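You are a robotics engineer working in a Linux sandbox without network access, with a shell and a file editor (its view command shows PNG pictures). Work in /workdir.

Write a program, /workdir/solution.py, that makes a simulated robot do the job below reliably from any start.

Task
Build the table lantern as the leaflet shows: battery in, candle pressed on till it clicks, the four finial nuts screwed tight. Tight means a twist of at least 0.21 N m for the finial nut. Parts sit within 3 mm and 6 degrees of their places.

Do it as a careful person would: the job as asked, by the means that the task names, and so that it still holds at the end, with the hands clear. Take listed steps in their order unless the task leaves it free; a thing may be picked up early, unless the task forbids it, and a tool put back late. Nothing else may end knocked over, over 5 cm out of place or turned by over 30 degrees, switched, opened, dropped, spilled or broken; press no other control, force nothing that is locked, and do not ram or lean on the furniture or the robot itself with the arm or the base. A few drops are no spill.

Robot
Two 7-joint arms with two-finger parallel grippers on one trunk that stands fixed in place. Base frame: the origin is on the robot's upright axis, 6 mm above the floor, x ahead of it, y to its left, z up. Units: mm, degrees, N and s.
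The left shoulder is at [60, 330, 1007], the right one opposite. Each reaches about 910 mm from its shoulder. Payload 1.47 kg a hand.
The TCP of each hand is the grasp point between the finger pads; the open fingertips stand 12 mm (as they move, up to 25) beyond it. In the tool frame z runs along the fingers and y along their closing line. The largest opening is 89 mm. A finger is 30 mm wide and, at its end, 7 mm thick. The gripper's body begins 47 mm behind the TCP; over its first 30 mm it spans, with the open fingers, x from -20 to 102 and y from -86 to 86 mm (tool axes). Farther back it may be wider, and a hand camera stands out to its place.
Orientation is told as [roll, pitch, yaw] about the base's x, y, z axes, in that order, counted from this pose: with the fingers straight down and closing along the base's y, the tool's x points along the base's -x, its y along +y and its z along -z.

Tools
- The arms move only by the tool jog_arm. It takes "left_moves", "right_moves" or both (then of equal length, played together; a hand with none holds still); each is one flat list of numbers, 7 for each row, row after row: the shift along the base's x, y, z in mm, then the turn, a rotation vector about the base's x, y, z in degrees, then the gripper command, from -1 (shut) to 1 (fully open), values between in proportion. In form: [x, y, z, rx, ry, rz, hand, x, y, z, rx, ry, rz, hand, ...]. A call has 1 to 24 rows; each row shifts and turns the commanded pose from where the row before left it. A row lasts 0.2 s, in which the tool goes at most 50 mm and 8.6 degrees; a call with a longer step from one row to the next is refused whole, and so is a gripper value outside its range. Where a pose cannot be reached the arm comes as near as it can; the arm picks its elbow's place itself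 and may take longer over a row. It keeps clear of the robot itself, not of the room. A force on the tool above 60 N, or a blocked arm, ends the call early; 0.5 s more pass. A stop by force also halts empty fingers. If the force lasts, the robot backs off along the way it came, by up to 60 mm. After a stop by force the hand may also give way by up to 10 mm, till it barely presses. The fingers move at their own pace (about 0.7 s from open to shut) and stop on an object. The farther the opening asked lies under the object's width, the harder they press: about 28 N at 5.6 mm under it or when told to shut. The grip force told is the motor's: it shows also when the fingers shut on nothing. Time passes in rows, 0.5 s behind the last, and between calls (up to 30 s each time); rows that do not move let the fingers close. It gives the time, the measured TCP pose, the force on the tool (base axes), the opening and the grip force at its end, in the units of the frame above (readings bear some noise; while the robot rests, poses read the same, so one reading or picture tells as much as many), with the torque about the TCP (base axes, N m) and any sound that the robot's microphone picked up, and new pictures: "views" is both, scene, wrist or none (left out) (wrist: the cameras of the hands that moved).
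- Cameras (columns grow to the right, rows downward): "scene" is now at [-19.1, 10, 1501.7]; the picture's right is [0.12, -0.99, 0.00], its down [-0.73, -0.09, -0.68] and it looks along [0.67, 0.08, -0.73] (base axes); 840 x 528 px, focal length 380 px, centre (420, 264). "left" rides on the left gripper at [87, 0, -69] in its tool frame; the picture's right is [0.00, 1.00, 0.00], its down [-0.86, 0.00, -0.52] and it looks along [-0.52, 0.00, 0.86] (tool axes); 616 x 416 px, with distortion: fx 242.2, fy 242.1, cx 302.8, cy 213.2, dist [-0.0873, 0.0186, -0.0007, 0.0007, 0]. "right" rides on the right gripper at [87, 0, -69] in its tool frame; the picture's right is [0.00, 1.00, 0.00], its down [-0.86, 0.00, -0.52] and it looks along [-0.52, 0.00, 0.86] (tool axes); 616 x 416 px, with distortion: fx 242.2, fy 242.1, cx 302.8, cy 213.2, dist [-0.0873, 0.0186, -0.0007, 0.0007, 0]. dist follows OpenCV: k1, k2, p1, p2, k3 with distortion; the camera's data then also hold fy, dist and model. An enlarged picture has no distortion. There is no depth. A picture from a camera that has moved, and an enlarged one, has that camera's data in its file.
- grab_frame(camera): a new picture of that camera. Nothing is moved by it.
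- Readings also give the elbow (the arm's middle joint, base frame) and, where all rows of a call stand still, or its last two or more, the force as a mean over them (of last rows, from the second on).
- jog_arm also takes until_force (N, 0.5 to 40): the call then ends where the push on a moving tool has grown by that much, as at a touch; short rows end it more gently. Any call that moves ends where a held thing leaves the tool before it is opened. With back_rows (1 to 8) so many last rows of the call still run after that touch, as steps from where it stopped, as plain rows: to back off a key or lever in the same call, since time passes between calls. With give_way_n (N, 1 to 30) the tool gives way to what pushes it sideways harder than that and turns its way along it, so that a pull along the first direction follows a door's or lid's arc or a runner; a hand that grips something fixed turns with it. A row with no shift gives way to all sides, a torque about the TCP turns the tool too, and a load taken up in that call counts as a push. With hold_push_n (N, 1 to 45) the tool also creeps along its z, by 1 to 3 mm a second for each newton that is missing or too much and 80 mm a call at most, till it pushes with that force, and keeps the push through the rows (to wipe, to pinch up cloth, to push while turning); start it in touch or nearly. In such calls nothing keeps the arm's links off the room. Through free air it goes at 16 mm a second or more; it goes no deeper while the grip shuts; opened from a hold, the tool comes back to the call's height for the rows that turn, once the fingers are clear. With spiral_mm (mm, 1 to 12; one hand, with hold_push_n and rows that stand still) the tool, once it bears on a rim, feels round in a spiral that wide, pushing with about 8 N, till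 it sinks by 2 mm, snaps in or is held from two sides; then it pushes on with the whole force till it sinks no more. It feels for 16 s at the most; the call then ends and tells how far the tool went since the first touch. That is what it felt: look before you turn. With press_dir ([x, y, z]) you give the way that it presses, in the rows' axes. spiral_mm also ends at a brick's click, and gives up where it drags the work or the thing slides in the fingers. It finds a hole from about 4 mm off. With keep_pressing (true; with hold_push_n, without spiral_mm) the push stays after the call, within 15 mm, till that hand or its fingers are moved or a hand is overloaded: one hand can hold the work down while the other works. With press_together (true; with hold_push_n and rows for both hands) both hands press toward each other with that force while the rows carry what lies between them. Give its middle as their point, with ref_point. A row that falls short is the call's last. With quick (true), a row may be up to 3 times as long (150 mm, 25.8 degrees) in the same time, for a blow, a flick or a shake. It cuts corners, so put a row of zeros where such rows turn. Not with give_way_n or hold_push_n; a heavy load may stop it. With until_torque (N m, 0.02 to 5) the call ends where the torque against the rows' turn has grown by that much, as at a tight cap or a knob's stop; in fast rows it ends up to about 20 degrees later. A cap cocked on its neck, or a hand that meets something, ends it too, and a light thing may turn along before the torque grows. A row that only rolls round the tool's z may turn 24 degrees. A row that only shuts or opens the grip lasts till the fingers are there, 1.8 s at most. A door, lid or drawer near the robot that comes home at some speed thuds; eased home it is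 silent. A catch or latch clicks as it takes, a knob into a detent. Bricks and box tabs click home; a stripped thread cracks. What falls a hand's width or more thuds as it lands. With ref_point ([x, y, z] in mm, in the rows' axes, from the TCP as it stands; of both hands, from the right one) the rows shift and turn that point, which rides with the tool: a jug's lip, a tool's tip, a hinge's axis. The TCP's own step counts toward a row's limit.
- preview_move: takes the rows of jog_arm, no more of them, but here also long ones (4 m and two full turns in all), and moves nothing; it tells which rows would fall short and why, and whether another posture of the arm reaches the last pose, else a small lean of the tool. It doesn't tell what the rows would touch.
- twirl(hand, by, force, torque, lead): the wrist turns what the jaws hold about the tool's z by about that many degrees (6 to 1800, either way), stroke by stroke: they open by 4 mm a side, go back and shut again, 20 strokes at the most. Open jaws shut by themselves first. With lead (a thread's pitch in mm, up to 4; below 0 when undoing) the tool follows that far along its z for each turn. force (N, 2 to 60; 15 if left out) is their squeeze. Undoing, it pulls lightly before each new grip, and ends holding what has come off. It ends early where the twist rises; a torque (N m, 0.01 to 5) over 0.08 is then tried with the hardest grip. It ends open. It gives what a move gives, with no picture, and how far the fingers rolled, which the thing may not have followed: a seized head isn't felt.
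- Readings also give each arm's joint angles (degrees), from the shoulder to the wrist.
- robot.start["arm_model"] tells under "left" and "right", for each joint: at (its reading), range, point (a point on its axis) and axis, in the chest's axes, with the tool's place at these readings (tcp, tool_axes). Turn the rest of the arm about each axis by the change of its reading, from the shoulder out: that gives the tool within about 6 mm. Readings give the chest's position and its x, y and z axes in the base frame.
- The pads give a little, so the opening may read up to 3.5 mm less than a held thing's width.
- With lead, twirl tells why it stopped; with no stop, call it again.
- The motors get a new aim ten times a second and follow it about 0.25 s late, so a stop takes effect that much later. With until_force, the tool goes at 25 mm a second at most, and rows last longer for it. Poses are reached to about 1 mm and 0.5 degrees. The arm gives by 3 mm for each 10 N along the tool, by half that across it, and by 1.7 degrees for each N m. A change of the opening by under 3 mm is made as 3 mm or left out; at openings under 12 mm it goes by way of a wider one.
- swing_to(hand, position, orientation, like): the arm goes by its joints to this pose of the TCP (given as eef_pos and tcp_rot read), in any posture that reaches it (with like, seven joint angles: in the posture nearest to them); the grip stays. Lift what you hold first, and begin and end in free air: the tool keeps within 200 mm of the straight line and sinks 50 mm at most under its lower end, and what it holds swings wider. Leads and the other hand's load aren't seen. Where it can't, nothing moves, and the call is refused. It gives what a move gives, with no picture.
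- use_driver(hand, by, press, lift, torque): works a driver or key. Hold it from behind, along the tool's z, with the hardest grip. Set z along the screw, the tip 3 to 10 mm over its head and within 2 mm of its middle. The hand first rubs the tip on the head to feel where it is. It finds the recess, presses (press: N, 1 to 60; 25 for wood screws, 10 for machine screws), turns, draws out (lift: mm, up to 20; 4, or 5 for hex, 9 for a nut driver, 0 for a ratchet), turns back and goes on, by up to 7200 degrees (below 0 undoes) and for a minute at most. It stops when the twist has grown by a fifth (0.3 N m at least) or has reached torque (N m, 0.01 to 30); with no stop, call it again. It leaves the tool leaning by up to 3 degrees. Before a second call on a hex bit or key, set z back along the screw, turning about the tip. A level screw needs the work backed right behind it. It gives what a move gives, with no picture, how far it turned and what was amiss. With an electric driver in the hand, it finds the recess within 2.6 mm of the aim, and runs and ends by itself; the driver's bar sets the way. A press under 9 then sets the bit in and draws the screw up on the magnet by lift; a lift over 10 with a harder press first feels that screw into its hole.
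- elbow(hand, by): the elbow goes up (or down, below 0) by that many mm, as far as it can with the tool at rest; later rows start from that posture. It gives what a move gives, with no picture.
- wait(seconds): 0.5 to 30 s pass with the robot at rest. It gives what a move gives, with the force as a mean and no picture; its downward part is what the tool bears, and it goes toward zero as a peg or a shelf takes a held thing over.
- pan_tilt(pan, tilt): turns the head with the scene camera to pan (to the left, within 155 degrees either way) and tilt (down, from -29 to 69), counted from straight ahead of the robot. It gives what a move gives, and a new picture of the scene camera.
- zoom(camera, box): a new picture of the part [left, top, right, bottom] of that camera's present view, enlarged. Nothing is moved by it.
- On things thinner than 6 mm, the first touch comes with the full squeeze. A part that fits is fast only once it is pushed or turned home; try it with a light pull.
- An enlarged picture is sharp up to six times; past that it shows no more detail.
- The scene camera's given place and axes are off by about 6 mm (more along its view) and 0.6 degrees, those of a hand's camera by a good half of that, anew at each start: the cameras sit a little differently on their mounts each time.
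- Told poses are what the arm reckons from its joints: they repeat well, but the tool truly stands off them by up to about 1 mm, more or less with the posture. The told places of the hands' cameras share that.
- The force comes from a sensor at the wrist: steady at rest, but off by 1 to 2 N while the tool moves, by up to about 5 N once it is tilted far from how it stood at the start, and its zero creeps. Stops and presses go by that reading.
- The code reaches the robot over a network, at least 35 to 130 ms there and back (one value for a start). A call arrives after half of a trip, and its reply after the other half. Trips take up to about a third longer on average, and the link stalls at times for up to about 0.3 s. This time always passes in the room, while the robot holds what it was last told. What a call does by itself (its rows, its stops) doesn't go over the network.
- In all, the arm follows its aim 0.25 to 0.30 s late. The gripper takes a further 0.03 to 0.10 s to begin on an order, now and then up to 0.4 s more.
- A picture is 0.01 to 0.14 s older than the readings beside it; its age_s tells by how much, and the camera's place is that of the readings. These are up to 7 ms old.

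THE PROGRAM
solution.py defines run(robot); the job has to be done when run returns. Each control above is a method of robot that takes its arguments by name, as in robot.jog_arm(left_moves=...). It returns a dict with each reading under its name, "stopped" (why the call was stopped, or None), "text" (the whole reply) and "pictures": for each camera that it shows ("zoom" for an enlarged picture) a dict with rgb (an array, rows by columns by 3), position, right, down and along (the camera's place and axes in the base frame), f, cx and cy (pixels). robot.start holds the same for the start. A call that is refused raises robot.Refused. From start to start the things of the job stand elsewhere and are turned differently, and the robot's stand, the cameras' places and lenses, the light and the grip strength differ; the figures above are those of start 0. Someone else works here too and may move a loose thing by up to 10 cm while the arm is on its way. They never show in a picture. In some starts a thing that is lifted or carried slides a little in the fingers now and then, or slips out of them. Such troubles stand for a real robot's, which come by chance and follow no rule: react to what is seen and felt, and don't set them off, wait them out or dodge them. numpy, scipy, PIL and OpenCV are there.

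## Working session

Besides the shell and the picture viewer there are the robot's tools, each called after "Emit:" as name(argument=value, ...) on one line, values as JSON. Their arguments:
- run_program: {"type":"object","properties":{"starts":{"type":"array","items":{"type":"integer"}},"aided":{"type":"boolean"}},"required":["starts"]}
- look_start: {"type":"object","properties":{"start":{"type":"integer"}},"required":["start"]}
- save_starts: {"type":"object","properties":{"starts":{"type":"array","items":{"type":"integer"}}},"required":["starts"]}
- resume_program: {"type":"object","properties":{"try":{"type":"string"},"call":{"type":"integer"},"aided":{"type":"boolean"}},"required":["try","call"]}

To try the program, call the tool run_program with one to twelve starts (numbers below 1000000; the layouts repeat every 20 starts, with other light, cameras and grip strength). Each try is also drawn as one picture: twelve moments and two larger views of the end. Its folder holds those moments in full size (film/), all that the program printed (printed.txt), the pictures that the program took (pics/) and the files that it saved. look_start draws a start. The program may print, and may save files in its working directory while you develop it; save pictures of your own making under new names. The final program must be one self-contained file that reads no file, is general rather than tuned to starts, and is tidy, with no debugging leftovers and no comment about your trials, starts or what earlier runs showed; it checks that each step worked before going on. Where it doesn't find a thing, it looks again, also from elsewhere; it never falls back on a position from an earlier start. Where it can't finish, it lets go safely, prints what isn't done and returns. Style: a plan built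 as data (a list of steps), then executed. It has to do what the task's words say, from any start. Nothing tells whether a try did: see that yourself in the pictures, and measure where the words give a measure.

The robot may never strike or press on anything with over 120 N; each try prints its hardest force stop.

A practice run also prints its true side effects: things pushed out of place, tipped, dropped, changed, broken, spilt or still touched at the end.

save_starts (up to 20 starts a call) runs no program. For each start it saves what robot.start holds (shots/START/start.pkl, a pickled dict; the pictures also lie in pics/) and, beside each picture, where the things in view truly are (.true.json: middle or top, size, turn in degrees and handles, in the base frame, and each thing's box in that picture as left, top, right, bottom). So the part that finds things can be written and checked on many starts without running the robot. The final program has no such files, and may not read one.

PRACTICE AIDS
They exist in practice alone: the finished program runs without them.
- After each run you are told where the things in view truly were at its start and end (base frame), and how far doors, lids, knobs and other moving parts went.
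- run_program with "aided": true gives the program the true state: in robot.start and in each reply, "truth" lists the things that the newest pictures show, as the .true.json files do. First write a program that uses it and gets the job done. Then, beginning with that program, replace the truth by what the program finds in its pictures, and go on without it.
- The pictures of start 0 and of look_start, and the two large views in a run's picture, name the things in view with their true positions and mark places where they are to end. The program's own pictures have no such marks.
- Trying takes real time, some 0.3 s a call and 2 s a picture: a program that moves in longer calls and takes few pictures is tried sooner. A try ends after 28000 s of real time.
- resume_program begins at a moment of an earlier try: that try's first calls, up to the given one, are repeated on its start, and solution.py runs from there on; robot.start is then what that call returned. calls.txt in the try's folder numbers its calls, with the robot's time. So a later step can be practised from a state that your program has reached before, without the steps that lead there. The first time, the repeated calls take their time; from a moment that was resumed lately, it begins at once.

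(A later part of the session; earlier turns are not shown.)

```bash
cd /workdir/dev; ls -la . src; wc -l src/*.py; cat src/00_head.py src/10_geometry.py src/20_kit.py
```

```text
.:
total 132
drwxr-xr-x 4 agent agent 4096 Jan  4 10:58 .
drwxr-xr-x 7 agent agent 4096 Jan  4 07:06 ..
-rw-r--r-- 1 agent agent  505 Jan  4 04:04 build.py
-rw-r--r-- 1 agent agent 1687 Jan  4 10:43 c.py
-rw-r--r-- 1 agent agent  669 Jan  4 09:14 c_stats.py
-rw-r--r-- 1 agent agent 1171 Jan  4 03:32 e1.py
-rw-r--r-- 1 agent agent 1946 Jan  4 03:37 e2.py
-rw-r--r-- 1 agent agent 2421 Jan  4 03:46 e3.py
-rw-r--r-- 1 agent agent 4966 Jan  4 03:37 explib.py
-rw-r--r-- 1 agent agent 1016 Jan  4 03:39 grip_draw.py
-rw-r--r-- 1 agent agent  706 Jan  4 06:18 joints.py
-rw-r--r-- 1 agent agent 2897 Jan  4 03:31 kin.py
-rwxr-xr-x 1 agent agent  209 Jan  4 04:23 lg.sh
-rw-r--r-- 1 agent agent 3115 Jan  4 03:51 lib.py
-rw-r--r-- 1 agent agent 1246 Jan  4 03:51 m_base.py
-rw-r--r-- 1 agent agent 2199 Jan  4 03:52 m_parts.py
-rw-r--r-- 1 agent agent 3505 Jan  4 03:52 m_parts2.py
-rw-r--r-- 1 agent agent 1141 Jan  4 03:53 m_rack.py
-rw-r--r-- 1 agent agent  848 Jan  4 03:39 mont.py
-rw-r--r-- 1 agent agent 2558 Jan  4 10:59 o_plan.py
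-rw-r--r-- 1 agent agent  759 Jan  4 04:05 o_survey.py
-rw-r--r-- 1 agent agent 1259 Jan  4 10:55 o_tray.py
-rw-r--r-- 1 agent agent 1189 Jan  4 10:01 pic.py
-rw-r--r-- 1 agent agent 2013 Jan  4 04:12 replay.py
-rwxr-xr-x 1 agent agent  369 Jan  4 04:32 res.sh
-rw-r--r-- 1 agent agent  982 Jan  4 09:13 slides.py
drwxr-xr-x 2 agent agent 4096 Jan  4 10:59 src
drwxr-xr-x 2 agent agent 4096 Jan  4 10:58 src_v1
-rw-r--r-- 1 agent agent 5868 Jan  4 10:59 t_dev.py
-rw-r--r-- 1 agent agent  647 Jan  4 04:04 t_survey.py
-rw-r--r-- 1 agent agent  672 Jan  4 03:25 util.py

src:
total 112
drwxr-xr-x 2 agent agent  4096 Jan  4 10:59 .
drwxr-xr-x 4 agent agent  4096 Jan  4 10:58 ..
-rw-r--r-- 1 agent agent   575 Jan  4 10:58 00_head.py
-rw-r--r-- 1 agent agent 11051 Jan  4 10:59 10_geometry.py
-rw-r--r-- 1 agent agent  7053 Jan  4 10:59 20_kit.py
-rw-r--r-- 1 agent agent 12788 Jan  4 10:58 30_vision.py
-rw-r--r-- 1 agent agent 13678 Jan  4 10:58 40_robot.py
-rw-r--r-- 1 agent agent 11510 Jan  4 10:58 50_job.py
-rw-r--r-- 1 agent agent  4936 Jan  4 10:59 55_find.py
-rw-r--r-- 1 agent agent  6079 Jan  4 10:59 60_take.py
-rw-r--r-- 1 agent agent 14758 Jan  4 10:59 70_seat.py
-rw-r--r-- 1 agent agent  2947 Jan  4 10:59 90_plan.py
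   20 src/00_head.py
  266 src/10_geometry.py
  161 src/20_kit.py
  230 src/30_vision.py
  284 src/40_robot.py
  228 src/50_job.py
   96 src/55_find.py
  120 src/60_take.py
  332 src/70_seat.py
   86 src/90_plan.py
 1823 total
"""Builds the table lantern of the leaflet.

Every part is found by fitting its shape to the edges in the cameras' pictures. The job is a list of
steps (PLAN); each step is checked by sight and touch before the next one begins.
"""
import copy
import itertools
from dataclasses import dataclass
from functools import cached_property, lru_cache

import cv2
import numpy as np
from numpy.linalg import inv, norm
from scipy.linalg import block_diag
from scipy.spatial import cKDTree
from scipy.spatial.transform import Rotation

CORNERS = [(1, 1), (1, -1), (-1, -1), (-1, 1)]


# ---------------------------------------------------------------- poses (4 x 4, mm and degrees)

UP = np.array([0.0, 0.0, 1.0])
DOWN = np.diag([1.0, -1.0, -1.0, 1.0])


def shift(x=0.0, y=0.0, z=0.0):
    pose = np.eye(4)
    pose[:3, 3] = x, y, z
    return pose


def turn(x=0.0, y=0.0, z=0.0):
    pose = np.eye(4)
    pose[:3, :3] = Rotation.from_rotvec([x, y, z], degrees=True).as_matrix()
    return pose


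def from_vector(vector):
    return shift(*vector[:3]) @ turn(*vector[3:])


def to_vector(pose):
    return np.r_[pose[:3, 3], Rotation.from_matrix(pose[:3, :3]).as_rotvec(degrees=True)]


def upright(x, y, z, yaw=0.0):
    return shift(x, y, z) @ turn(z=yaw)


def carry(pose, points):
    return np.asarray(points, float) @ pose[:3, :3].T + pose[:3, 3]


def yaw_of(pose):
    return np.degrees(np.arctan2(pose[1, 0], pose[0, 0]))


def tilt_of(pose):
    return np.degrees(np.arccos(np.clip(pose[2, 2], -1, 1)))


def wrap(angle, period=360.0):
    return (angle + period / 2) % period - period / 2


def step_between(start, end):
    """The shift and the rotation vector, in the base's axes, that lead from one pose to another."""
    rotation = Rotation.from_matrix(end[:3, :3] @ start[:3, :3].T)
    return np.r_[end[:3, 3] - start[:3, 3], rotation.as_rotvec(degrees=True)]


def stepped(pose, step):
    moved = turn(*step[3:]) @ pose
    moved[:3, 3] = pose[:3, 3] + step[:3]
    return moved


def heading(vector):
    return np.degrees(np.arctan2(vector[1], vector[0]))


def lever(points):
    """How points move for each mm and degree of a small step of their frame."""
    moves = np.zeros((len(points), 3, 6))
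    moves[:, :, :3] = np.eye(3)
    moves[:, :, 3:] = np.radians(np.cross(np.eye(3), points[:, None]).transpose(0, 2, 1))
    return moves


class Unknown:
    """A pose under estimation. Its prior has six standard deviations: along its axes, and about them at the pivot."""

    def __init__(self, pose=np.eye(4), spread=(0,) * 6):
        self.pose = pose
        self.expect(spread)

    def expect(self, spread, pivot=(0, 0, 0)):
        self.prior, self.spread, self.pivot = self.pose, np.array(spread, float), np.array(pivot, float)
        return self

    def hold_fixed(self):
        return self.expect((0,) * 6)

    @property
    def weights(self):
        moves = np.r_[lever(self.pivot[None])[0], np.eye(6)[3:]]
        return moves.T @ np.diag(np.maximum(self.spread, 1e-5) ** -2) @ moves


# ---------------------------------------------------------------- shapes: edges to look for, solids that hide them

class Shape:
    def __init__(self, pitch=3.0):
        self.pitch = pitch
        self.edges = np.zeros((0, 7))
        self.cones, self.boxes, self.drums = [], [], []

    def _add(self, points, tangents, weight):
        self.edges = np.r_[self.edges, np.c_[points, tangents, np.full(len(points), weight)]]
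        return self

    def _along(self, a, b):
        length = np.linalg.norm(b - a)
        count = max(2, round(length / self.pitch))
        margin = min(0.25, 1.0 / length)
        shares = margin + (1 - 2 * margin) * (np.arange(count) + 0.5) / count
        return a + shares[:, None] * (b - a), np.tile((b - a) / length, (count, 1))

    def line(self, a, b, weight=1.0):
        return self._add(*self._along(np.array(a, float), np.array(b, float)), weight)

    def loop(self, corners, weight=1.0):
        for a, b in zip(corners, corners[1:] + corners[:1]):
            self.line(a, b, weight)
        return self

    def rectangle(self, length, width, z, x=0.0, y=0.0, weight=1.0):
        return self.loop([(x + i * length / 2, y + j * width / 2, z) for i, j in CORNERS], weight)

    def ring(self, radius, z, x=0.0, y=0.0, weight=1.0):
        count = max(14, round(2 * np.pi * radius / self.pitch))
        angles = 2 * np.pi * np.arange(count) / count
        cos, sin = np.cos(angles), np.sin(angles)
        return self._add(np.c_[x + radius * cos, y + radius * sin, np.full(count, z)], np.c_[-sin, cos, 0 * cos], weight)

    def solid(self, low, high):
        self.boxes.append((np.array(low, float), np.array(high, float)))
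        return self

    def block(self, length, width, bottom, top, x=0.0, y=0.0, foot=0.5):
        self.rectangle(length, width, top, x, y).rectangle(length, width, bottom, x, y, foot)
        for i, j in CORNERS:
            self.line((x + i * length / 2, y + j * width / 2, bottom), (x + i * length / 2, y + j * width / 2, top))
        return self.solid((x - length / 2, y - width / 2, bottom), (x + length / 2, y + width / 2, top))

    def lathe(self, profile, x=0.0, y=0.0):
        """A turned body from (radius, height, weight of the edge there) rows, bottom to top."""
        for radius, z, weight in profile:
            if weight:
                self.ring(radius, z, x, y, weight)
        for (r0, z0, _), (r1, z1, _) in zip(profile, profile[1:]):
            if z1 > z0:
                self.cones.append((x, y, r0, z0, r1, z1))
                shares = np.linspace(0, 1, 2 if r0 == r1 else 4)
                for s, t in zip(shares, shares[1:]):
                    self.drums.append((x, y, r0 + (r1 - r0) * (s if r1 > r0 else t), z0 + (z1 - z0) * s, z0 + (z1 - z0) * t))
        return self

    def include(self, other, pose=np.eye(4)):
        """Adds another shape, upright and turned by quarter turns only."""
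        edges = np.c_[carry(pose, other.edges[:, :3]), other.edges[:, 3:6] @ pose[:3, :3].T, other.edges[:, 6]]
        self.edges = np.r_[self.edges, edges]
        for box in other.boxes:
            self.solid(carry(pose, box).min(0), carry(pose, box).max(0))
        rise = pose[2, 3]
        self.cones += [(*carry(pose, (x, y, 0))[:2], r0, z0 + rise, r1, z1 + rise) for x, y, r0, z0, r1, z1 in other.cones]
        self.drums += [(*carry(pose, (x, y, 0))[:2], r, z0 + rise, z1 + rise) for x, y, r, z0, z1 in other.drums]
        return self

    def between(self, low, high):
        """The same solids with only those edges that lie between these two corners."""
        shape = Shape().include(self)
        shape.edges = self.edges[((self.edges[:, :3] > low) & (self.edges[:, :3] < high)).all(1)]
        shape.cones = [(x, y, r0, max(z0, low[2]) if r0 == r1 else z0, r1, z1) for x, y, r0, z0, r1, z1 in self.cones
                       if low[0] < x < high[0] and low[1] < y < high[1] and low[2] < z1 < high[2]]
        return shape

    def outline(self, eye):
        """Rows of point, tangent and weight: the fixed edges, and the round sides' outlines as seen from eye."""
        rows = [self.edges]
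        for x, y, r0, z0, r1, z1 in self.cones:
            cosine = (r0 + (r1 - r0) / (z1 - z0) * (eye[2] - z0)) / max(np.hypot(eye[0] - x, eye[1] - y), 1e-6)
            if abs(cosine) < 0.95 and z1 - z0 > 2.5:
                for side in (-1, 1):
                    angle = np.arctan2(eye[1] - y, eye[0] - x) + side * np.arccos(cosine)
                    out = np.array([np.cos(angle), np.sin(angle), 0.0])
                    points, tangents = self._along(r0 * out + (x, y, z0), r1 * out + (x, y, z1))
                    rows.append(np.c_[points, tangents, np.ones(len(points))])
        return np.concatenate(rows)

    def hides(self, points, eye, grow):
        """Which of the points are hidden from eye by the solids, each made larger by grow."""
        rays = eye - points
        rays[np.abs(rays) < 1e-9] = 1e-9
        hidden = np.zeros(len(points), bool)
        if self.boxes:
            boxes = np.array(self.boxes)[..., None]
            enter, leave = 0, 1
            for axis in range(3):
                a, b = ((boxes[:, end, axis] + more - points[:, axis]) / rays[:, axis] for end, more in ((0, -grow), (1, grow)))
                enter, leave = np.maximum(enter, np.minimum(a, b)), np.minimum(leave, np.maximum(a, b))
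            hidden |= (enter < leave).any(0)
        if self.drums:
            x, y, radius, bottom, top = np.array(self.drums).T[..., None]
            x, y, flat = points[:, 0] - x, points[:, 1] - y, (rays[:, :2] ** 2).sum(1)
            middle = -(x * rays[:, 0] + y * rays[:, 1]) / flat
            half = np.sqrt(np.maximum(middle ** 2 - (x ** 2 + y ** 2 - (radius + grow) ** 2) / flat, 0))
            a, b = (bottom - grow - points[:, 2]) / rays[:, 2], (top + grow - points[:, 2]) / rays[:, 2]
            enter = np.maximum(np.maximum(np.minimum(a, b), middle - half), 0)
            hidden |= (enter < np.minimum(np.minimum(np.maximum(a, b), middle + half), 1)).any(0)
        return hidden

    def gaps(self, points):
        """Each point's distance from the solids."""
        gaps = np.full(len(points), np.inf)
        for low, high in self.boxes:
            gaps = np.minimum(gaps, np.linalg.norm(np.maximum(np.maximum(low - points, points - high), 0), axis=1))
        for x, y, radius, bottom, top in self.drums:
            across = np.maximum(np.hypot(points[:, 0] - x, points[:, 1] - y) - radius, 0)
            gaps = np.minimum(gaps, np.hypot(across, np.maximum(np.maximum(bottom - points[:, 2], points[:, 2] - top), 0)))
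        return gaps

    def apart(self, pose, other):
        """How far the shape's corners are apart at these two poses, at most."""
        return norm(carry(pose, self.corners) - carry(other, self.corners), axis=1).max()

    @cached_property
    def skin(self):
        """Points on the edges and the round sides, for telling how near two shapes come."""
        sides = [self.outline(1e4 * way)[len(self.edges):] for way in np.eye(3)[:2]]
        return np.concatenate([self.edges, *sides])[:, :3]

    @cached_property
    def corners(self):
        return np.array(list(itertools.product(*zip(self.skin.min(0), self.skin.max(0)))))


class Body(Unknown):
    """A shape at a pose in the base frame."""

    def __init__(self, shape, pose, spread=(0,) * 6):
        super().__init__(pose, spread)
        self.shape = shape

    @property
    def place(self):
        return self.pose[:3, 3]

    @property
    def corners(self):
        return carry(self.pose, self.shape.corners)

    @property
    def middle(self):
        return self.corners.mean(0)

    def gaps(self, points):
        return self.shape.gaps(carry(inv(self.pose), points))

    def gap(self, others, enough=30.0):
        """The distance to the nearest of the other bodies, if it is less than enough."""
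        gap = enough
        for other in others:
            if (np.maximum(self.corners.min(0) - other.corners.max(0), other.corners.min(0) - self.corners.max(0)) > gap).any():
                continue
            for a, b in ((self, other), (other, self)):
                points = carry(inv(b.pose) @ a.pose, a.shape.skin)
                near = ((points > b.shape.corners[0] - gap) & (points < b.shape.corners[-1] + gap)).all(1)
                if near.any():
                    gap = min(gap, b.shape.gaps(points[near]).min())
        return gap

    def hides(self, points, eye, grow):
        back = inv(self.pose)
        return self.shape.hides(carry(back, points), carry(back, eye), grow)
# ---------------------------------------------------------------- the kit

ROD = 52.0          # the rods stand this far from the base's middle lines
PLATE = 10.0        # thickness of the tray and of the rack


def base_shape():
    shape = Shape(4).block(149, 149, 4, 25.7).rectangle(146.6, 146.6, 30).solid((-73.3, -73.3, 0), (73.3, 73.3, 30))
    shape.include(Shape(2).lathe([(18.5, 30, 0.5), (18.5, 36.5, 1)]).ring(15.5, 36.5))
    for i, j in CORNERS:
        shape.rectangle(23.1, 23.1, 30, i * ROD, j * ROD, 0.5)
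        shape.lathe([(3, 30, 0), (3, 187, 0), (2, 188, 0.5)], i * ROD, j * ROD)
    return shape


def post_shape():
    shape = Shape(3).rectangle(7.2, 7.2, 140).solid((-4.3, -4.3, 0), (4.3, 4.3, 140))
    for i, j in CORNERS:
        shape.block(7.6, 7.6, 0, 140, i * 7.15, j * 7.15, foot=1)
    shape.edges[np.abs(shape.edges[:, 5]) > 0.5, 6] = 0.25
    return shape


def board_shape(height):
    shape = Shape(3).block(91, 5, 0, height, foot=1)
    shape.edges[np.abs(shape.edges[:, 4]) > 0.5, 6] = 3
    return shape


def panel_shape():
    shape = board_shape(99)
    for y in (-2.5, 2.5):
        shape.loop([(37.5 * i, y, 49.5 + 43.5 * j) for i, j in CORNERS], 0.6)
    return shape


def frame_shape():
    shape = Shape(3).block(136, 136, 0, 10).ring(34.5, 10)
    for i, j in CORNERS:
        shape.ring(3.8, 10, i * ROD, j * ROD)
    return shape


def tray_shape():
    shape = Shape(5).block(277, 299, 0, PLATE)
    fittings = Shape(5).block(140, 9, PLATE, PLATE + 8, -57.6, 35).block(140, 9, PLATE, PLATE + 8, -57.6, 118)
    fittings.edges[:, 6] = 0
    for x, y in PINS:
        fittings.lathe([(2.5, PLATE, 0), (2.5, PLATE + 32, 0)], x, y)
    return shape.include(fittings)


def rack_shape():
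    shape = Shape(5).block(218, 249, 0, PLATE)
    for x, side in itertools.product(SLOTS, (-1, 1)):
        shape.include(Shape(12).block(6, 226, PLATE, PLATE + 10, x + 6.25 * side, foot=0))
    return shape


@dataclass(eq=False)
class Kind:
    """A kind of part. Heights count from its underside; a board's x runs along its length."""
    name: str
    shape: Shape
    fold: int           # how many turns about its upright axis leave it as it was (0: it is round)
    store: str          # "tray" or "rack"
    homes: list         # where the kit keeps it in that store
    seats: list         # where it belongs on the base
    gates: tuple        # heights over the seat at which it enters what guides it
    width: float        # between the pads
    gape: float         # opening with which the fingers come and go
    tips: float         # height of the fingertips that hold it
    shoulder: float     # height up to which the pads bear on it
    leans: tuple        # leans of the tool with which it may be seated
    grips: tuple = ((0, 0, 0),)     # offsets of the grips
    fall: float = 0     # how far it may slide down by itself where the hand cannot follow
    topples: bool = False

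    @property
    def height(self):
        return self.shape.corners[-1, 2]

    @property
    def turns(self):
        return [turn(z=angle) for angle in range(0, 360, 360 // (self.fold or 12))]

    @property
    def inverted(self):
        return shift(z=self.height) @ turn(x=180)

    def lying(self, yaw):
        """Its pose on its side, with its top toward yaw."""
        return turn(z=yaw) @ shift(-self.height / 2, 0, self.width / 2) @ turn(y=90)


SLOTS = (-75, -25, 25, 75)
PINS = [(x, y) for x in (-104.1, -39.1) for y in (-95, -30)]
RODS = [(ROD, -ROD), (ROD, ROD), (-ROD, -ROD), (-ROD, ROD)]
SIDES = [(ROD, 0, 90), (0, ROD, 0), (0, -ROD, 0), (-ROD, 0, 90)]

BASE = base_shape()
TABLE = Shape(40).block(600, 1400, -30, 0, x=300)
TRAY = tray_shape()
RACK = rack_shape()
BATTERY = Kind("battery", Shape(2).lathe([(15, 0, 0.7), (15, 20, 1)]).ring(5, 21), 0,
               "tray", [shift(117.4, 14.5, PLATE)], [shift(z=30)],
               gates=(6.5,), width=30, gape=42, tips=8, shoulder=20, leans=(0, 5, 10), topples=True)
CANDLE = Kind("candle", Shape(2).lathe([(22.5, 0, 0.7), (22.5, 55, 1)]).lathe([(1.5, 55, 0), (5, 64.5, 0), (0.6, 79, 0)]), 0,
              "tray", [shift(52.4, 14.5, PLATE)], [shift(z=30)],
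              gates=(6.5,), width=45, gape=58, tips=26, shoulder=55, leans=(0, 5, 10), topples=True)
POST = Kind("post", post_shape(), 4,
            "tray", [shift(x, y, PLATE) for x, y in PINS], [shift(x, y, 26) for x, y in RODS],
            gates=(162, 149, 4), width=22, gape=38, tips=110, shoulder=140, leans=(0, 5, 10, 15, 20, 25), topples=True)
SKIRT = Kind("skirt board", board_shape(36), 2,
             "rack", [upright(x, 62, PLATE, 90) for x in SLOTS], [upright(x, y, 30, yaw) for x, y, yaw in SIDES],
             gates=(136,), width=5, gape=20, tips=20, shoulder=36, leans=(0, 4, 8), grips=((11, 0, 0),), fall=62)
PANEL = Kind("lattice panel", panel_shape(), 2,
             "rack", [upright(x, -62, PLATE, 90) for x in SLOTS], [upright(x, y, 66, yaw) for x, y, yaw in SIDES],
             gates=(100,), width=5, gape=20, tips=78, shoulder=99, leans=(0, 5, 10, 15, 20, 25))
FRAME = Kind("top frame", frame_shape(), 4,
             "tray", [shift(-57.6, 78, PLATE + 8)], [shift(z=166)],
             gates=(22, 9), width=35, gape=54, tips=-4, shoulder=10, leans=(0, 5),
             grips=tuple((0, y, z) for z in (0, 5.5) for y in (51, -51)))
NUT = Kind("finial nut", Shape(1.5).lathe([(11.5, 0, 0.7), (11.5, 15, 1), (6, 18.5, 0), (7.5, 22, 1), (2, 28, 1)]), 0,
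           "tray", [shift(x, y, PLATE) for x in (41.4, 101.4) for y in (-116, -56)], [shift(x, y, 176) for x, y in RODS],
           gates=(12,), width=23, gape=36, tips=3, shoulder=15, leans=(0, 5, 10, 15, 20), topples=True)
ROOF = Kind("roof", Shape(3).lathe([(33.5, 0, 0), (33.5, 8, 0), (45, 8, 0.7), (45, 10.5, 1), (8, 28, 0), (11, 28, 0.6), (11, 44, 1)]), 0,
            "tray", [shift(92.4, 102, PLATE)], [shift(z=168)],
            gates=(8,), width=22, gape=38, tips=29.5, shoulder=44, leans=(0, 4, 8, 12))
KINDS = [BATTERY, CANDLE, POST, SKIRT, PANEL, FRAME, NUT, ROOF]
NUB = BATTERY.shape.between((-6, -6, 20.5), (6, 6, 22))


def stocked(store, shape):
    """The tray or the rack with all its parts at home, as one shape."""
    whole = Shape().include(shape)
    for kind in KINDS:
        for home in kind.homes if kind.store == store else []:
            whole.include(kind.shape, home)
    return whole


class Part(Body):
    def __init__(self, kind, pose):
        super().__init__(kind.shape, pose)
        self.kind = kind

    @property
    def freedom(self):
        """How far its pose may be off while it rests; boards lean a little in their slots."""
        if abs(self.pose[2, 2]) < 0.5:
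            return 3, 4, 4, 5, 2, 1 * (self.kind.fold > 0)
        return 4, 4, 0.5, 3 * (self.kind.store == "rack"), 0, 5 * (self.kind.fold > 0)

    @property
    def swing(self):
        return 5 * (self.kind.fold > 0 or abs(self.pose[2, 2]) < 0.5)

    @property
    def straightened(self):
        return upright(*self.place, yaw_of(self.pose)) if self.pose[2, 2] > 0.9 else self.pose
```

```bash
cd /workdir/dev; cat src/30_vision.py src/40_robot.py
```

```text
# ---------------------------------------------------------------- seeing: edge search and edge fit

SHAPE_ERROR = 0.15


class View:
    """An enlarged (undistorted) picture. Its true pose is told pose, then mount error, then the arm's sag."""

    def __init__(self, picture, mount, screens=()):
        self.told = camera_pose(picture)
        self.mount, self.sag, self.screens = mount, Unknown(), list(screens)
        self.focal = picture["f"]
        self.centre = np.array([picture["cx"], picture["cy"]]) - 0.5
        self.rgb = np.asarray(picture["rgb"], np.float32)
        self.size = np.array(self.rgb.shape[1::-1])
        self.tones = np.log(self.rgb + 30)
        smooth = cv2.GaussianBlur(self.tones, (0, 0), 1.0)
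        self.grain = max(0.0025, float(np.median(norm(smooth[:, 2:] - smooth[:, :-2], axis=2))) / 2)
        self._maps = {}

    @property
    def pose(self):
        return self.told @ self.mount.pose @ self.sag.pose

    def pixels(self, points):
        seen = carry(inv(self.pose), points)
        return self.centre + self.focal * seen[..., :2] / np.maximum(seen[..., 2:], 1.0)

    def scale(self, point):
        """Pixels for each mm at this point."""
        return self.focal / max(carry(inv(self.pose), point)[2], 30.0)

    def inside(self, pixels, margin=3):
        return ((pixels > margin) & (pixels < self.size - 1 - margin)).all(-1)

    def normals(self, points, tangents):
        along = self.pixels(points + 0.1 * tangents) - self.pixels(points)
        return along[:, ::-1] * (1, -1) / np.maximum(norm(along, axis=1, keepdims=True), 1e-9)

    def facing(self, body, most=3000, framed=False):
        """At most so many of the body's edge rows, in its own frame, that it does not hide itself."""
        eye = carry(inv(body.pose), self.pose[:3, 3])
        rows = body.shape.outline(eye)
        rows = rows[rows[:, 6] > 0]
        if framed:
            rows = rows[self.inside(self.pixels(carry(body.pose, rows[:, :3])))]
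        rows = rows[::1 + len(rows) // most]
        return rows[~body.shape.hides(rows[:, :3], eye, -0.25)]

    def unhidden(self, body, rows, others):
        points, eye = carry(body.pose, rows[:, :3]), self.pose[:3, 3]
        hidden = np.zeros(len(rows), bool)
        for other in others:
            if other is not body:
                hidden |= other.hides(points, eye, -0.25)
        for screen in self.screens:
            hidden |= screen.hides(points, eye, 0.0)
        return rows[~hidden]

    def visible(self, body, others=()):
        """The body's edge rows that are in the picture and that nothing known hides."""
        return self.unhidden(body, self.facing(body, framed=True), others)

    def edges_near(self, points, tangents, reach):
        """Along each point's normal: the normal, and the places and strengths of the four strongest edges."""
        centres, normals = self.pixels(points), self.normals(points, tangents)
        offsets = np.arange(-np.ceil(reach) - 3, np.ceil(reach) + 3.1, 0.5, dtype=np.float32)
        profile = 0
        for side in (-2.4, -1.2, 0, 1.2, 2.4):
            spots = (centres + side * normals[:, ::-1] * (1, -1))[:, None] + offsets[:, None] * normals[:, None]
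            profile = profile + cv2.remap(self.rgb, spots.astype(np.float32), None, cv2.INTER_LINEAR,
                                          borderMode=cv2.BORDER_REPLICATE) / 5
        profile = cv2.GaussianBlur(profile, (9, 1), 1.5)
        level = (profile[:, 2:] + profile[:, :-2]) / 2 + 30
        slope = norm(profile[:, 2:] - profile[:, :-2], axis=2)
        before, here, after = slope[:, :-2], slope[:, 1:-1], slope[:, 2:]
        contrast = np.where((here > before) & (here >= after), here / level.mean(2)[:, 1:-1], 0)
        places = offsets[2:-2] + 0.25 * (before - after) / np.minimum(before - 2 * here + after, -1e-9)
        best = np.argsort(-contrast, axis=1)[:, :4]
        contrast, places = np.take_along_axis(contrast, best, 1), np.take_along_axis(places, best, 1)
        strength = contrast ** 2 / (contrast ** 2 + (4 * self.grain) ** 2)
        strength *= np.sqrt(contrast / np.maximum(contrast[:, :1], 1e-9))
        return normals, (normals * centres).sum(1, keepdims=True) + places, strength

    def edge_maps(self, slack):
        """For twelve directions of the normal: how clear an edge lies within slack pixels."""
        slack = int(np.clip(round(slack), 1, 12))
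        if slack not in self._maps:
            smooth = cv2.GaussianBlur(self.tones, (0, 0), 1.0)
            across, down = (cv2.Sobel(smooth, -1, *order, scale=1 / 8) for order in ((1, 0), (0, 1)))
            xx, xy, yy = (cv2.GaussianBlur((a * b).sum(2), (0, 0), 1.0)
                          for a, b in ((across, across), (across, down), (down, down)))
            energy = xx + yy + (4 * self.grain) ** 2
            disc = cv2.getStructuringElement(cv2.MORPH_ELLIPSE, (2 * slack - 1,) * 2)
            maps = []
            for angle in np.arange(12) * np.pi / 6:
                match = np.maximum(((xx - yy) * np.cos(angle) + 2 * xy * np.sin(angle)) / energy, 0) ** 3
                maps.append(cv2.GaussianBlur(cv2.dilate(match.astype(np.float32), disc), (0, 0), 0.5 * slack))
            self._maps[slack] = np.array(maps)
        return self._maps[slack]


def camera_pose(picture):
    pose = shift(*picture["position"])
    pose[:3, :3] = Rotation.from_matrix(np.c_[picture["right"], picture["down"], picture["along"]]).as_matrix()
    return pose


def edge_match(view, maps, body, shifts, others):
    """How much of the body's edges the picture shows at each of its shifts, and how much there is to show."""
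    whole = view.facing(body, most=400)
    rows = view.unhidden(body, whole, others)
    points = carry(body.pose, rows[:, :3])
    normals = view.normals(points, rows[:, 3:6] @ body.pose[:3, :3].T)
    bins = np.round(np.arctan2(normals[:, 1], normals[:, 0]) * 12 / np.pi).astype(int) % 12
    pixels = view.pixels(points + shifts[:, None])
    framed = view.inside(pixels, 0)
    columns, lines = np.moveaxis(np.round(pixels * framed[..., None]).astype(int), -1, 0)
    return np.where(framed, maps[bins, lines, columns], 0.25) @ rows[:, 6], max(rows[:, 6].sum(), 0.5 * whole[:, 6].sum())


def search(views, shape, poses, reach, pitch, others=(), keep=4, admit=None):
    """The best matches, as (score, pose), among the given poses shifted level by up to reach (x and y).

    admit tells at which of some places the shape's middle may be."""
    reach = np.broadcast_to(reach, 2)
    counts = np.ceil(reach / (12 * pitch)).astype(int)
    half = reach / counts
    xs, ys = (np.arange(-round(h / pitch), round(h / pitch) + 1) * pitch for h in half)
    grid = np.array([(x, y, 0) for x in xs for y in ys])
    tiles = [(2 * np.array(cell) + 1) * half - reach for cell in np.ndindex(*counts)]
    maps = [view.edge_maps((0.7 * pitch + view.sag.spread[0] / 2) * view.scale(poses[0][:3, 3])) for view in views]
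    matches = []
    for pose, tile in itertools.product(poses, tiles):
        body = Body(shape, shift(*tile) @ pose)
        shifts = grid[admit(body.middle + grid)] if admit else grid
        if len(shifts):
            shown, whole = zip(*(edge_match(*sight, body, shifts, others) for sight in zip(views, maps)))
            scores = sum(shown) / sum(whole)
            matches += [(scores[index], shift(*shifts[index]) @ body.pose) for index in np.argsort(-scores)[:6]]
    best = []
    for score, pose in sorted(matches, key=lambda match: -match[0]):
        if len(best) < keep and all(shape.apart(pose, other) > 3 * pitch for _, other in best):
            best.append((score, pose))
    return best


def fit(views, bodies, others=(), slack=3.0, cameras=()):
    """Adjusts the bodies, the views' sags and the given cameras' mounts till the bodies' edges lie on the pictures'."""
    unknowns = {id(u): u for u in [*bodies, *(c.mount for c in cameras), *(v.sag for v in views)] if u.spread.any()}
    slots = {key: slice(6 * i, 6 * i + 6) for i, key in enumerate(unknowns)}
    weights = block_diag(*(u.weights for u in unknowns.values()))
    for share in (1, 0.55, 0.3, 0.15, 0.08, 0):
        sightings = []
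        for view, body in itertools.product(views, bodies):
            rows = view.visible(body, [*bodies, *others])
            if len(rows) >= 4:
                points = carry(body.pose, rows[:, :3])
                blur = max(0.8, share * slack * view.scale(points.mean(0)))
                found = view.edges_near(points, rows[:, 3:6] @ body.pose[:3, :3].T, min(2.5 * blur, 40))
                sightings.append((view, body, rows, blur, *found))
        for _ in range(4):
            matrix = weights.copy()
            vector = -weights @ np.concatenate([to_vector(inv(u.prior) @ u.pose) for u in unknowns.values()])
            for view, body, rows, blur, normals, places, strength in sightings:
                relative = inv(view.pose) @ body.pose
                seen = carry(relative, rows[:, :3])
                flat = seen[:, :2] / seen[:, 2:]
                misses = places - (normals * (view.centre + view.focal * flat)).sum(1, keepdims=True)
                likely = strength * np.exp(-0.5 * (misses / blur) ** 2)
                likely /= likely.sum(1, keepdims=True) + 0.15
                miss = (likely * misses).sum(1) / np.maximum(likely.sum(1), 1e-9)
                variance = (0.5 * blur) ** 2 + (SHAPE_ERROR * view.focal / seen[:, 2]) ** 2
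                weight = rows[:, 6] * likely.sum(1) / (1 + len(rows) / 30) / variance
                pull = view.focal / seen[:, 2:] * np.c_[normals, -(normals * flat).sum(1)]
                jacobian = np.zeros((len(rows), len(weights)))
                of_camera = -np.einsum("ni,nij->nj", pull, lever(seen))
                of_body = np.einsum("ni,nij->nj", pull @ relative[:3, :3], lever(rows[:, :3]))
                for unknown, block in ((body, of_body), (view.mount, of_camera), (view.sag, of_camera)):
                    if id(unknown) in slots:
                        jacobian[:, slots[id(unknown)]] = block
                matrix += jacobian.T @ (weight[:, None] * jacobian)
                vector += jacobian.T @ (weight * miss)
            change = np.linalg.solve(matrix, vector)
            for key, unknown in unknowns.items():
                unknown.pose = unknown.pose @ from_vector(change[slots[key]])


def support(views, body, others=(), least=0.25):
    """The share of the body's visible edges that the pictures confirm; low where under least of it is in view."""
    confirmed, expected, whole = 0.0, 0.0, 0.0
    for view in views:
        rows = view.visible(body, others)
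        whole = max(whole, view.facing(body)[:, 6].sum())
        if len(rows) >= 4:
            points = carry(body.pose, rows[:, :3])
            leeway = max(1.0, 0.35 * view.scale(points.mean(0)))
            normals, places, strength = view.edges_near(points, rows[:, 3:6] @ body.pose[:3, :3].T, 2 * leeway)
            misses = places - (normals * view.pixels(points)).sum(1, keepdims=True)
            confirmed += rows[:, 6] @ (strength * np.exp(-0.5 * (misses / leeway) ** 2)).max(1)
            expected += rows[:, 6].sum()
    return confirmed / max(expected, least * whole, 1e-9)


def fit_best(views, body, starts, others, spread, slack, pivot=(0, 0, 0)):
    """Fits the body from each of the starts and keeps the best, in doubt the nearest; returns its support."""
    others, trials = [other for other in others if other is not body], []
    for start in starts:
        trial = Body(body.shape, start).expect(spread, pivot)
        fit(views, [trial], others, slack=slack)
        share = support(views, trial, others)
        trials.append((share - 0.004 * min(body.shape.apart(trial.pose, body.pose), 10), share, trial.pose))
        for view in views:
            view.sag.pose = view.sag.prior
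    _, share, body.pose = max(trials, key=lambda trial: trial[0])
    return share


def track(views, body, others, reach, swing, spread, rises=(0,)):
    """Looks for the body within reach mm and swing degrees of its pose and moves it to the best match.

    Returns the support for that match."""
    pitch = float(np.clip(reach / 8, 1, 3))
    step = np.degrees(3 * pitch / norm(np.ptp(body.corners[:, :2], axis=0)))
    angles = np.linspace(-swing, swing, 1 + 2 * int(np.ceil(swing / step)))
    poses = [shift(*body.middle + rise * UP) @ turn(z=angle) @ shift(*-body.middle) @ body.pose
             for angle in angles for rise in rises]
    matches = search(views, body.shape, poses, reach, pitch, [other for other in others if other is not body], keep=2)
    starts = [body.pose] + [pose for score, pose in matches if score > 0.8 * matches[0][0]]
    return fit_best(views, body, starts, others, spread, 1.5 * pitch)
# ---------------------------------------------------------------- the robot: hands and cameras

MARGIN = 8.0        # mm of stretch that an arm always keeps in hand
ROLL_LIMIT = 155.0
TRUNK = 200.0       # the wrists stay at least this far ahead
OPEN = 89.0


class Setback(Exception):
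    """Something did not work; the step may be tried again."""


class Link:
    """The robot's controls, keeping the newest readings and what was heard."""

    def __init__(self, robot):
        self.robot, self.reading, self.sounds = robot, dict(robot.start), []

    def __call__(self, control, **arguments):
        try:
            reply = getattr(self.robot, control)(**arguments)
        except self.robot.Refused as refusal:
            raise Setback(f"{control} was refused: {refusal}") from refusal
        self.reading.update(reply)
        self.sounds += [str(reply["heard"])] if reply.get("heard") else []
        return reply


def fingertips(opening):
    """How far the fingertips stand beyond the TCP."""
    return np.sqrt(55 ** 2 - (opening / 2 - 8.6) ** 2) - 30


@lru_cache
def hand_shape(opening, with_camera=True):
    shape, tip, half = Shape(5), fingertips(opening), opening / 2
    for side in (-1, 1):
        shape.block(32, 7, tip - 9, tip, 0, side * (half + 3.5)).block(32, 13.5, tip - 41, tip - 9, 0, side * (half + 6.75))
        shape.block(28, 24, -47, tip - 39, 0, side * (half + 14)).block(28, 30, -70, -35, 0, side * (40 + 0.36 * opening))
    shape.block(50, 104, -90, -47).block(63, 104, -125, -90).block(76, 104, -160, -125).block(26, 28, -122, -84, -43)
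    shape.lathe([(50, -300, 1), (50, -160, 1)])
    if with_camera:
        shape.block(34, 28, -100, -67, 94).block(30, 16, -116, -90, 70).block(30, 16, -133, -107, 45)
    return shape


def pointing(yaw, lean=0.0):
    """The tool pointing down with its camera toward yaw, the fingers leaning that way by lean."""
    return turn(z=yaw) @ turn(y=-lean) @ DOWN


def lean_of(pose):
    """The rotation vector that tips a tool from straight down to this pose's direction."""
    axis = np.cross(-UP, pose[:3, 2])
    return axis / max(norm(axis), 1e-9) * tilt_of(pose @ DOWN)


class Hand:
    def __init__(self, link, side):
        self.link, self.side = link, side
        model = link.reading["arm_model"][side]
        joints, axis = np.array(model["point"]), np.array(model["tool_axes"][2])
        self.shoulder = joints[0] + link.reading["chest position"]
        self.length = norm(joints[3] - joints[0]) + norm(joints[5] - joints[3])
        self.wrist_back = (model["tcp"] - joints[5]) @ axis
        self.wrist_aside = norm(np.cross(model["tcp"] - joints[5], axis))
        outside = np.sign(self.shoulder[1])
        self.parking = shift(*self.shoulder + (350, outside * 100, 90)) @ pointing(outside * 110, -33)
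        self.camera = Camera(link, side, self)
        self.asked, self.tare = OPEN, np.zeros(3)
        self.load, self.hold = None, None
        self.failures = []      # poses at which this hand has had no luck

    @property
    def pose(self):
        pose = shift(*self.link.reading[self.side + "_eef_pos"])
        pose[:3, :3] = Rotation.from_euler("xyz", self.link.reading[self.side + "_tcp_rot"], degrees=True).as_matrix()
        return pose @ turn(y=180)

    @property
    def opening(self):
        return self.link.reading[self.side + "_grip_width"]

    @property
    def force(self):
        return np.array(self.link.reading[self.side + "_contact_force"])

    @property
    def torque(self):
        return np.array(self.link.reading[self.side + "_wrist_torque"])

    def body(self, pose=None, opening=None, with_camera=True):
        shape = hand_shape(int(round(self.opening if opening is None else opening)), with_camera)
        return Body(shape, self.pose if pose is None else pose)

    def outward(self, place):
        return heading(np.asarray(place)[:2] - self.shoulder[:2])

    def slack(self, pose):
        """How much farther the arm could stretch at this pose."""
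        wrist = (pose[:3, 3] - self.shoulder) @ pose[:3, :3] - (0, 0, self.wrist_back)
        return self.length - np.hypot(wrist[2], norm(wrist[:2]) - self.wrist_aside)

    def roll(self, pose):
        """About the last joint's angle: 0 where the camera stands on the side away from the shoulder."""
        return wrap(yaw_of(turn(*-lean_of(pose)) @ pose) - self.outward(pose[:3, 3]))

    def reaches(self, pose):
        return (self.slack(pose) >= MARGIN and abs(self.roll(pose)) <= ROLL_LIMIT
                and carry(pose, (0, 0, -self.wrist_back))[0] > TRUNK
                and all(norm(step_between(pose, failure)) > 8 for failure in self.failures))

    def eased(self, pose, pivot):
        """The pose, leaning outward about pivot (tool frame) as far as the arm needs to reach it."""
        point = carry(pose, pivot)
        axis = carry(turn(z=self.outward(point)), (0, -1, 0))
        for _ in range(60):
            if self.slack(pose) >= MARGIN - 1:
                break
            pose = shift(*point) @ turn(*axis) @ shift(*-point) @ pose
        return pose

    def jog(self, steps, **options):
        """Plays the steps as rows; returns why they were cut short, or None."""
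        grip = 2 * self.asked / OPEN - 1
        for first in range(0, len(steps), 24):
            rows = [float(value) for step in steps[first:first + 24] for value in (*step, grip)]
            reply = self.link("jog_arm", **{self.side + "_moves": rows}, **options)
            if self.load is not None:
                self.load.pose = self.pose @ self.hold
                if self.opening < 1.2 or "left the tool" in str(reply["stopped"]):
                    part, self.load = self.load, None
                    raise Setback(f"the {part.kind.name} has slipped out of the fingers")
            if reply["stopped"] or "out of reach" in reply["text"]:
                return reply["stopped"] or "out of reach"
        return None

    def follow(self, poses, pace=45.0, **options):
        """Goes through the poses, by at most pace mm a row."""
        steps = []
        for start, end in zip([self.pose, *poses], poses):
            step = step_between(start, end)
            count = max(1, int(np.ceil(max(norm(step[:3]) / pace, norm(step[3:]) / 8.4))))
            steps += [step / count] * count
        return self.jog(steps, **options)

    def move(self, offset, pace=45.0, **options):
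        return self.follow([shift(*offset) @ self.pose], pace, **options)

    def settle(self, goal, point=(0, 0, 0), tolerance=0.3):
        """Nudges the tool till point (tool frame) stands where the goal puts it.

        The joints move in steps of about a millimetre at the tool, so tiny tilts are tried to land between them."""
        self.jog([np.zeros(6)])
        for attempt in range(8):
            miss = carry(goal, point) - carry(self.pose, point)
            if norm(miss) > 8:
                raise Setback(f"the {self.side} hand does not get to its place")
            if norm(miss[:2]) < tolerance * (1 + attempt / 12) and abs(miss[2]) < 0.9:
                break
            tilt = carry(turn(z=137 * attempt), (0.12, 0, 0)) * (attempt > 1)
            self.jog([np.r_[0.6 * miss, tilt], np.zeros(6)])

    def relax(self):
        """Gives way to what pushes the tool sideways."""
        for _ in range(4):
            push = (self.force - self.tare) * (1, 1, 0)
            if norm(push) < 1.3:
                break
            self.jog([np.r_[0.25 * push * min(1, 5 / norm(push)), 0, 0, 0], np.zeros(6)])

    def press(self, force, done=lambda: False):
        """Presses straight down, a little harder each time, till it is done or has reached the force; then eases off."""
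        for _ in range(30):
            push = self.force - self.tare
            if done() or push[2] > force or norm(self.force) > 54:
                break
            self.jog([np.r_[0.25 * push[:2], -2, 0, 0, 0], np.zeros(6)])
        log("pressed", self.force - self.tare, self.link.sounds)
        for _ in range(4):
            push = self.force - self.tare
            if push[2] > 3:
                self.jog([np.r_[push * (0.2, 0.2, 0.25), 0, 0, 0], np.zeros(6)])

    def grip(self, opening):
        if opening != self.asked:
            self.asked = opening
            self.jog([np.zeros(6)])

    def let_go(self):
        part, self.load = self.load, None
        self.grip(part.kind.gape)

    def rise(self, height, **options):
        """Goes straight up to this height, leaning outward where the arm is too short."""
        top = shift(z=max(height - self.pose[2, 3], 5)) @ self.pose
        pivot = np.zeros(3) if self.load is None else self.hold[:3, 3]
        return self.follow([self.eased(pose, pivot) for pose in stretch(self.pose, top, 20)], **options)

    def course(self, goal):
        """Poses on the straight way to the goal, rolling the way round that the wrist allows."""
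        ends = [np.r_[pose[:3, 3], lean_of(pose), self.roll(pose)] for pose in (self.pose, goal)]
        span = ends[1] - ends[0]
        count = int(np.ceil(max(norm(span[:3]) / 40, (norm(span[3:6]) + abs(span[6])) / 7.5, 1)))
        return [shift(*row[:3]) @ turn(*row[3:6]) @ pointing(row[6] + self.outward(row[:3]))
                for row in np.linspace(*ends, count + 1)]

    def cross(self, goal, things, headroom=18.0):
        """Goes up, across and down to the goal, clear of the things, with what it holds; tells whether it got there."""
        course = self.course(goal)
        tops = [carry(thing.pose, thing.shape.skin[::3]) for thing in things if thing is not self.load]
        tops = np.concatenate(tops + [np.zeros((1, 3))])
        moving = self.body().shape.skin[::4]
        pivot = np.zeros(3)
        if self.load is not None:
            moving, pivot = np.r_[moving, carry(self.hold, self.load.shape.skin[::3])], self.hold[:3, 3]
        floor = cKDTree(tops[:, :2])
        height = -np.inf
        for pose in course:
            points = carry(pose, moving)
            pairs = cKDTree(points[:, :2]).sparse_distance_matrix(floor, 30, output_type="ndarray")
            if len(pairs):
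                height = max(height, pose[2, 3] + (tops[pairs["j"], 2] - points[pairs["i"], 2]).max() + headroom)
        raised = [shift(z=max(0, height - pose[2, 3])) @ pose for pose in course]
        way = [*stretch(course[0], raised[0]), *raised[1:], *stretch(raised[-1], goal)]
        stopped = self.follow([self.eased(pose, pivot) for pose in way[:-1]] + [goal])
        if stopped not in (None, "out of reach"):
            raise Setback(f"the {self.side} hand was stopped on its way: {stopped}")
        return norm(step_between(self.pose, goal)) < 5

    def travel(self, goal, things):
        """Goes to the goal; where a joint comes to its end, it unfolds the arm at the side and tries anew."""
        if not self.cross(goal, things):
            self.cross(self.parking, things)
            self.park()
            if not self.cross(goal, things):
                self.failures.append(goal)
                raise Setback(f"the {self.side} hand does not get to its place")

    def park(self):
        """Swings into the arm's usual posture at the side, from where its camera overlooks the table."""
        angles = Rotation.from_matrix((self.parking @ turn(y=180))[:3, :3]).as_euler("xyz", degrees=True)
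        self.link("swing_to", hand=self.side, position=self.parking[:3, 3].tolist(), orientation=angles.tolist(),
                  like=[-27, -15, 0, 110, 0, 85, 0])


def stretch(start, end, pace=40.0):
    """Poses on the straight way after start, up to end; none where the two are the same."""
    step = step_between(start, end)
    count = int(np.ceil(norm(step[:3]) / pace - 1e-6))
    return [stepped(start, step * (index + 1) / count) for index in range(count)]


class Camera:
    def __init__(self, link, name, hand=None):
        self.link, self.name, self.hand = link, name, hand
        self.mount = Unknown(spread=(3, 3, 3, 0.35, 0.35, 0.35) if hand else (5, 5, 8, 0.6, 0.6, 0.6))
        self.note(link.reading["pictures"][name])

    def note(self, picture):
        self.focal, self.centre = picture["f"], np.array([picture["cx"], picture["cy"]])
        self.size = np.array(np.shape(picture["rgb"])[1::-1])
        self.bend = picture.get("dist", (0, 0))[:2]
        self.seat = inv(self.hand.pose) @ camera_pose(picture) if self.hand else camera_pose(picture)

    def parked(self):
        """This camera with a mount error of its own, which takes up how the parked arm stands off its told pose."""
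        camera = copy.copy(self)
        camera.mount = Unknown(self.mount.pose, (1, 1, 1, 0.2, 0.2, 0.2))
        return camera

    def view(self, points, screens, margin):
        """An enlarged picture of the points, with margin mm around them."""
        pose = (self.hand.pose @ self.seat if self.hand else self.seat) @ self.mount.pose
        seen = carry(inv(pose), points)
        depth = np.maximum(seen[:, 2:], 30)
        flat = np.clip(np.r_[seen[:, :2] - margin, seen[:, :2] + margin] / np.r_[depth, depth], -1.3, 1.3)
        square = (flat ** 2).sum(1, keepdims=True)
        pixels = self.centre + self.focal * flat * (1 + self.bend[0] * square + self.bend[1] * square ** 2)
        pixels = np.clip(pixels, 0, self.size)
        half = self.size / 2 * np.clip((np.ptp(pixels, axis=0) / self.size).max(), 1 / 6, 0.9)
        middle = np.clip((pixels.min(0) + pixels.max(0)) / 2, half, self.size - half)
        reply = self.link("zoom", camera=self.name, box=np.r_[middle - half, middle + half].tolist())
        return View(reply["pictures"]["zoom"], self.mount, screens)
```

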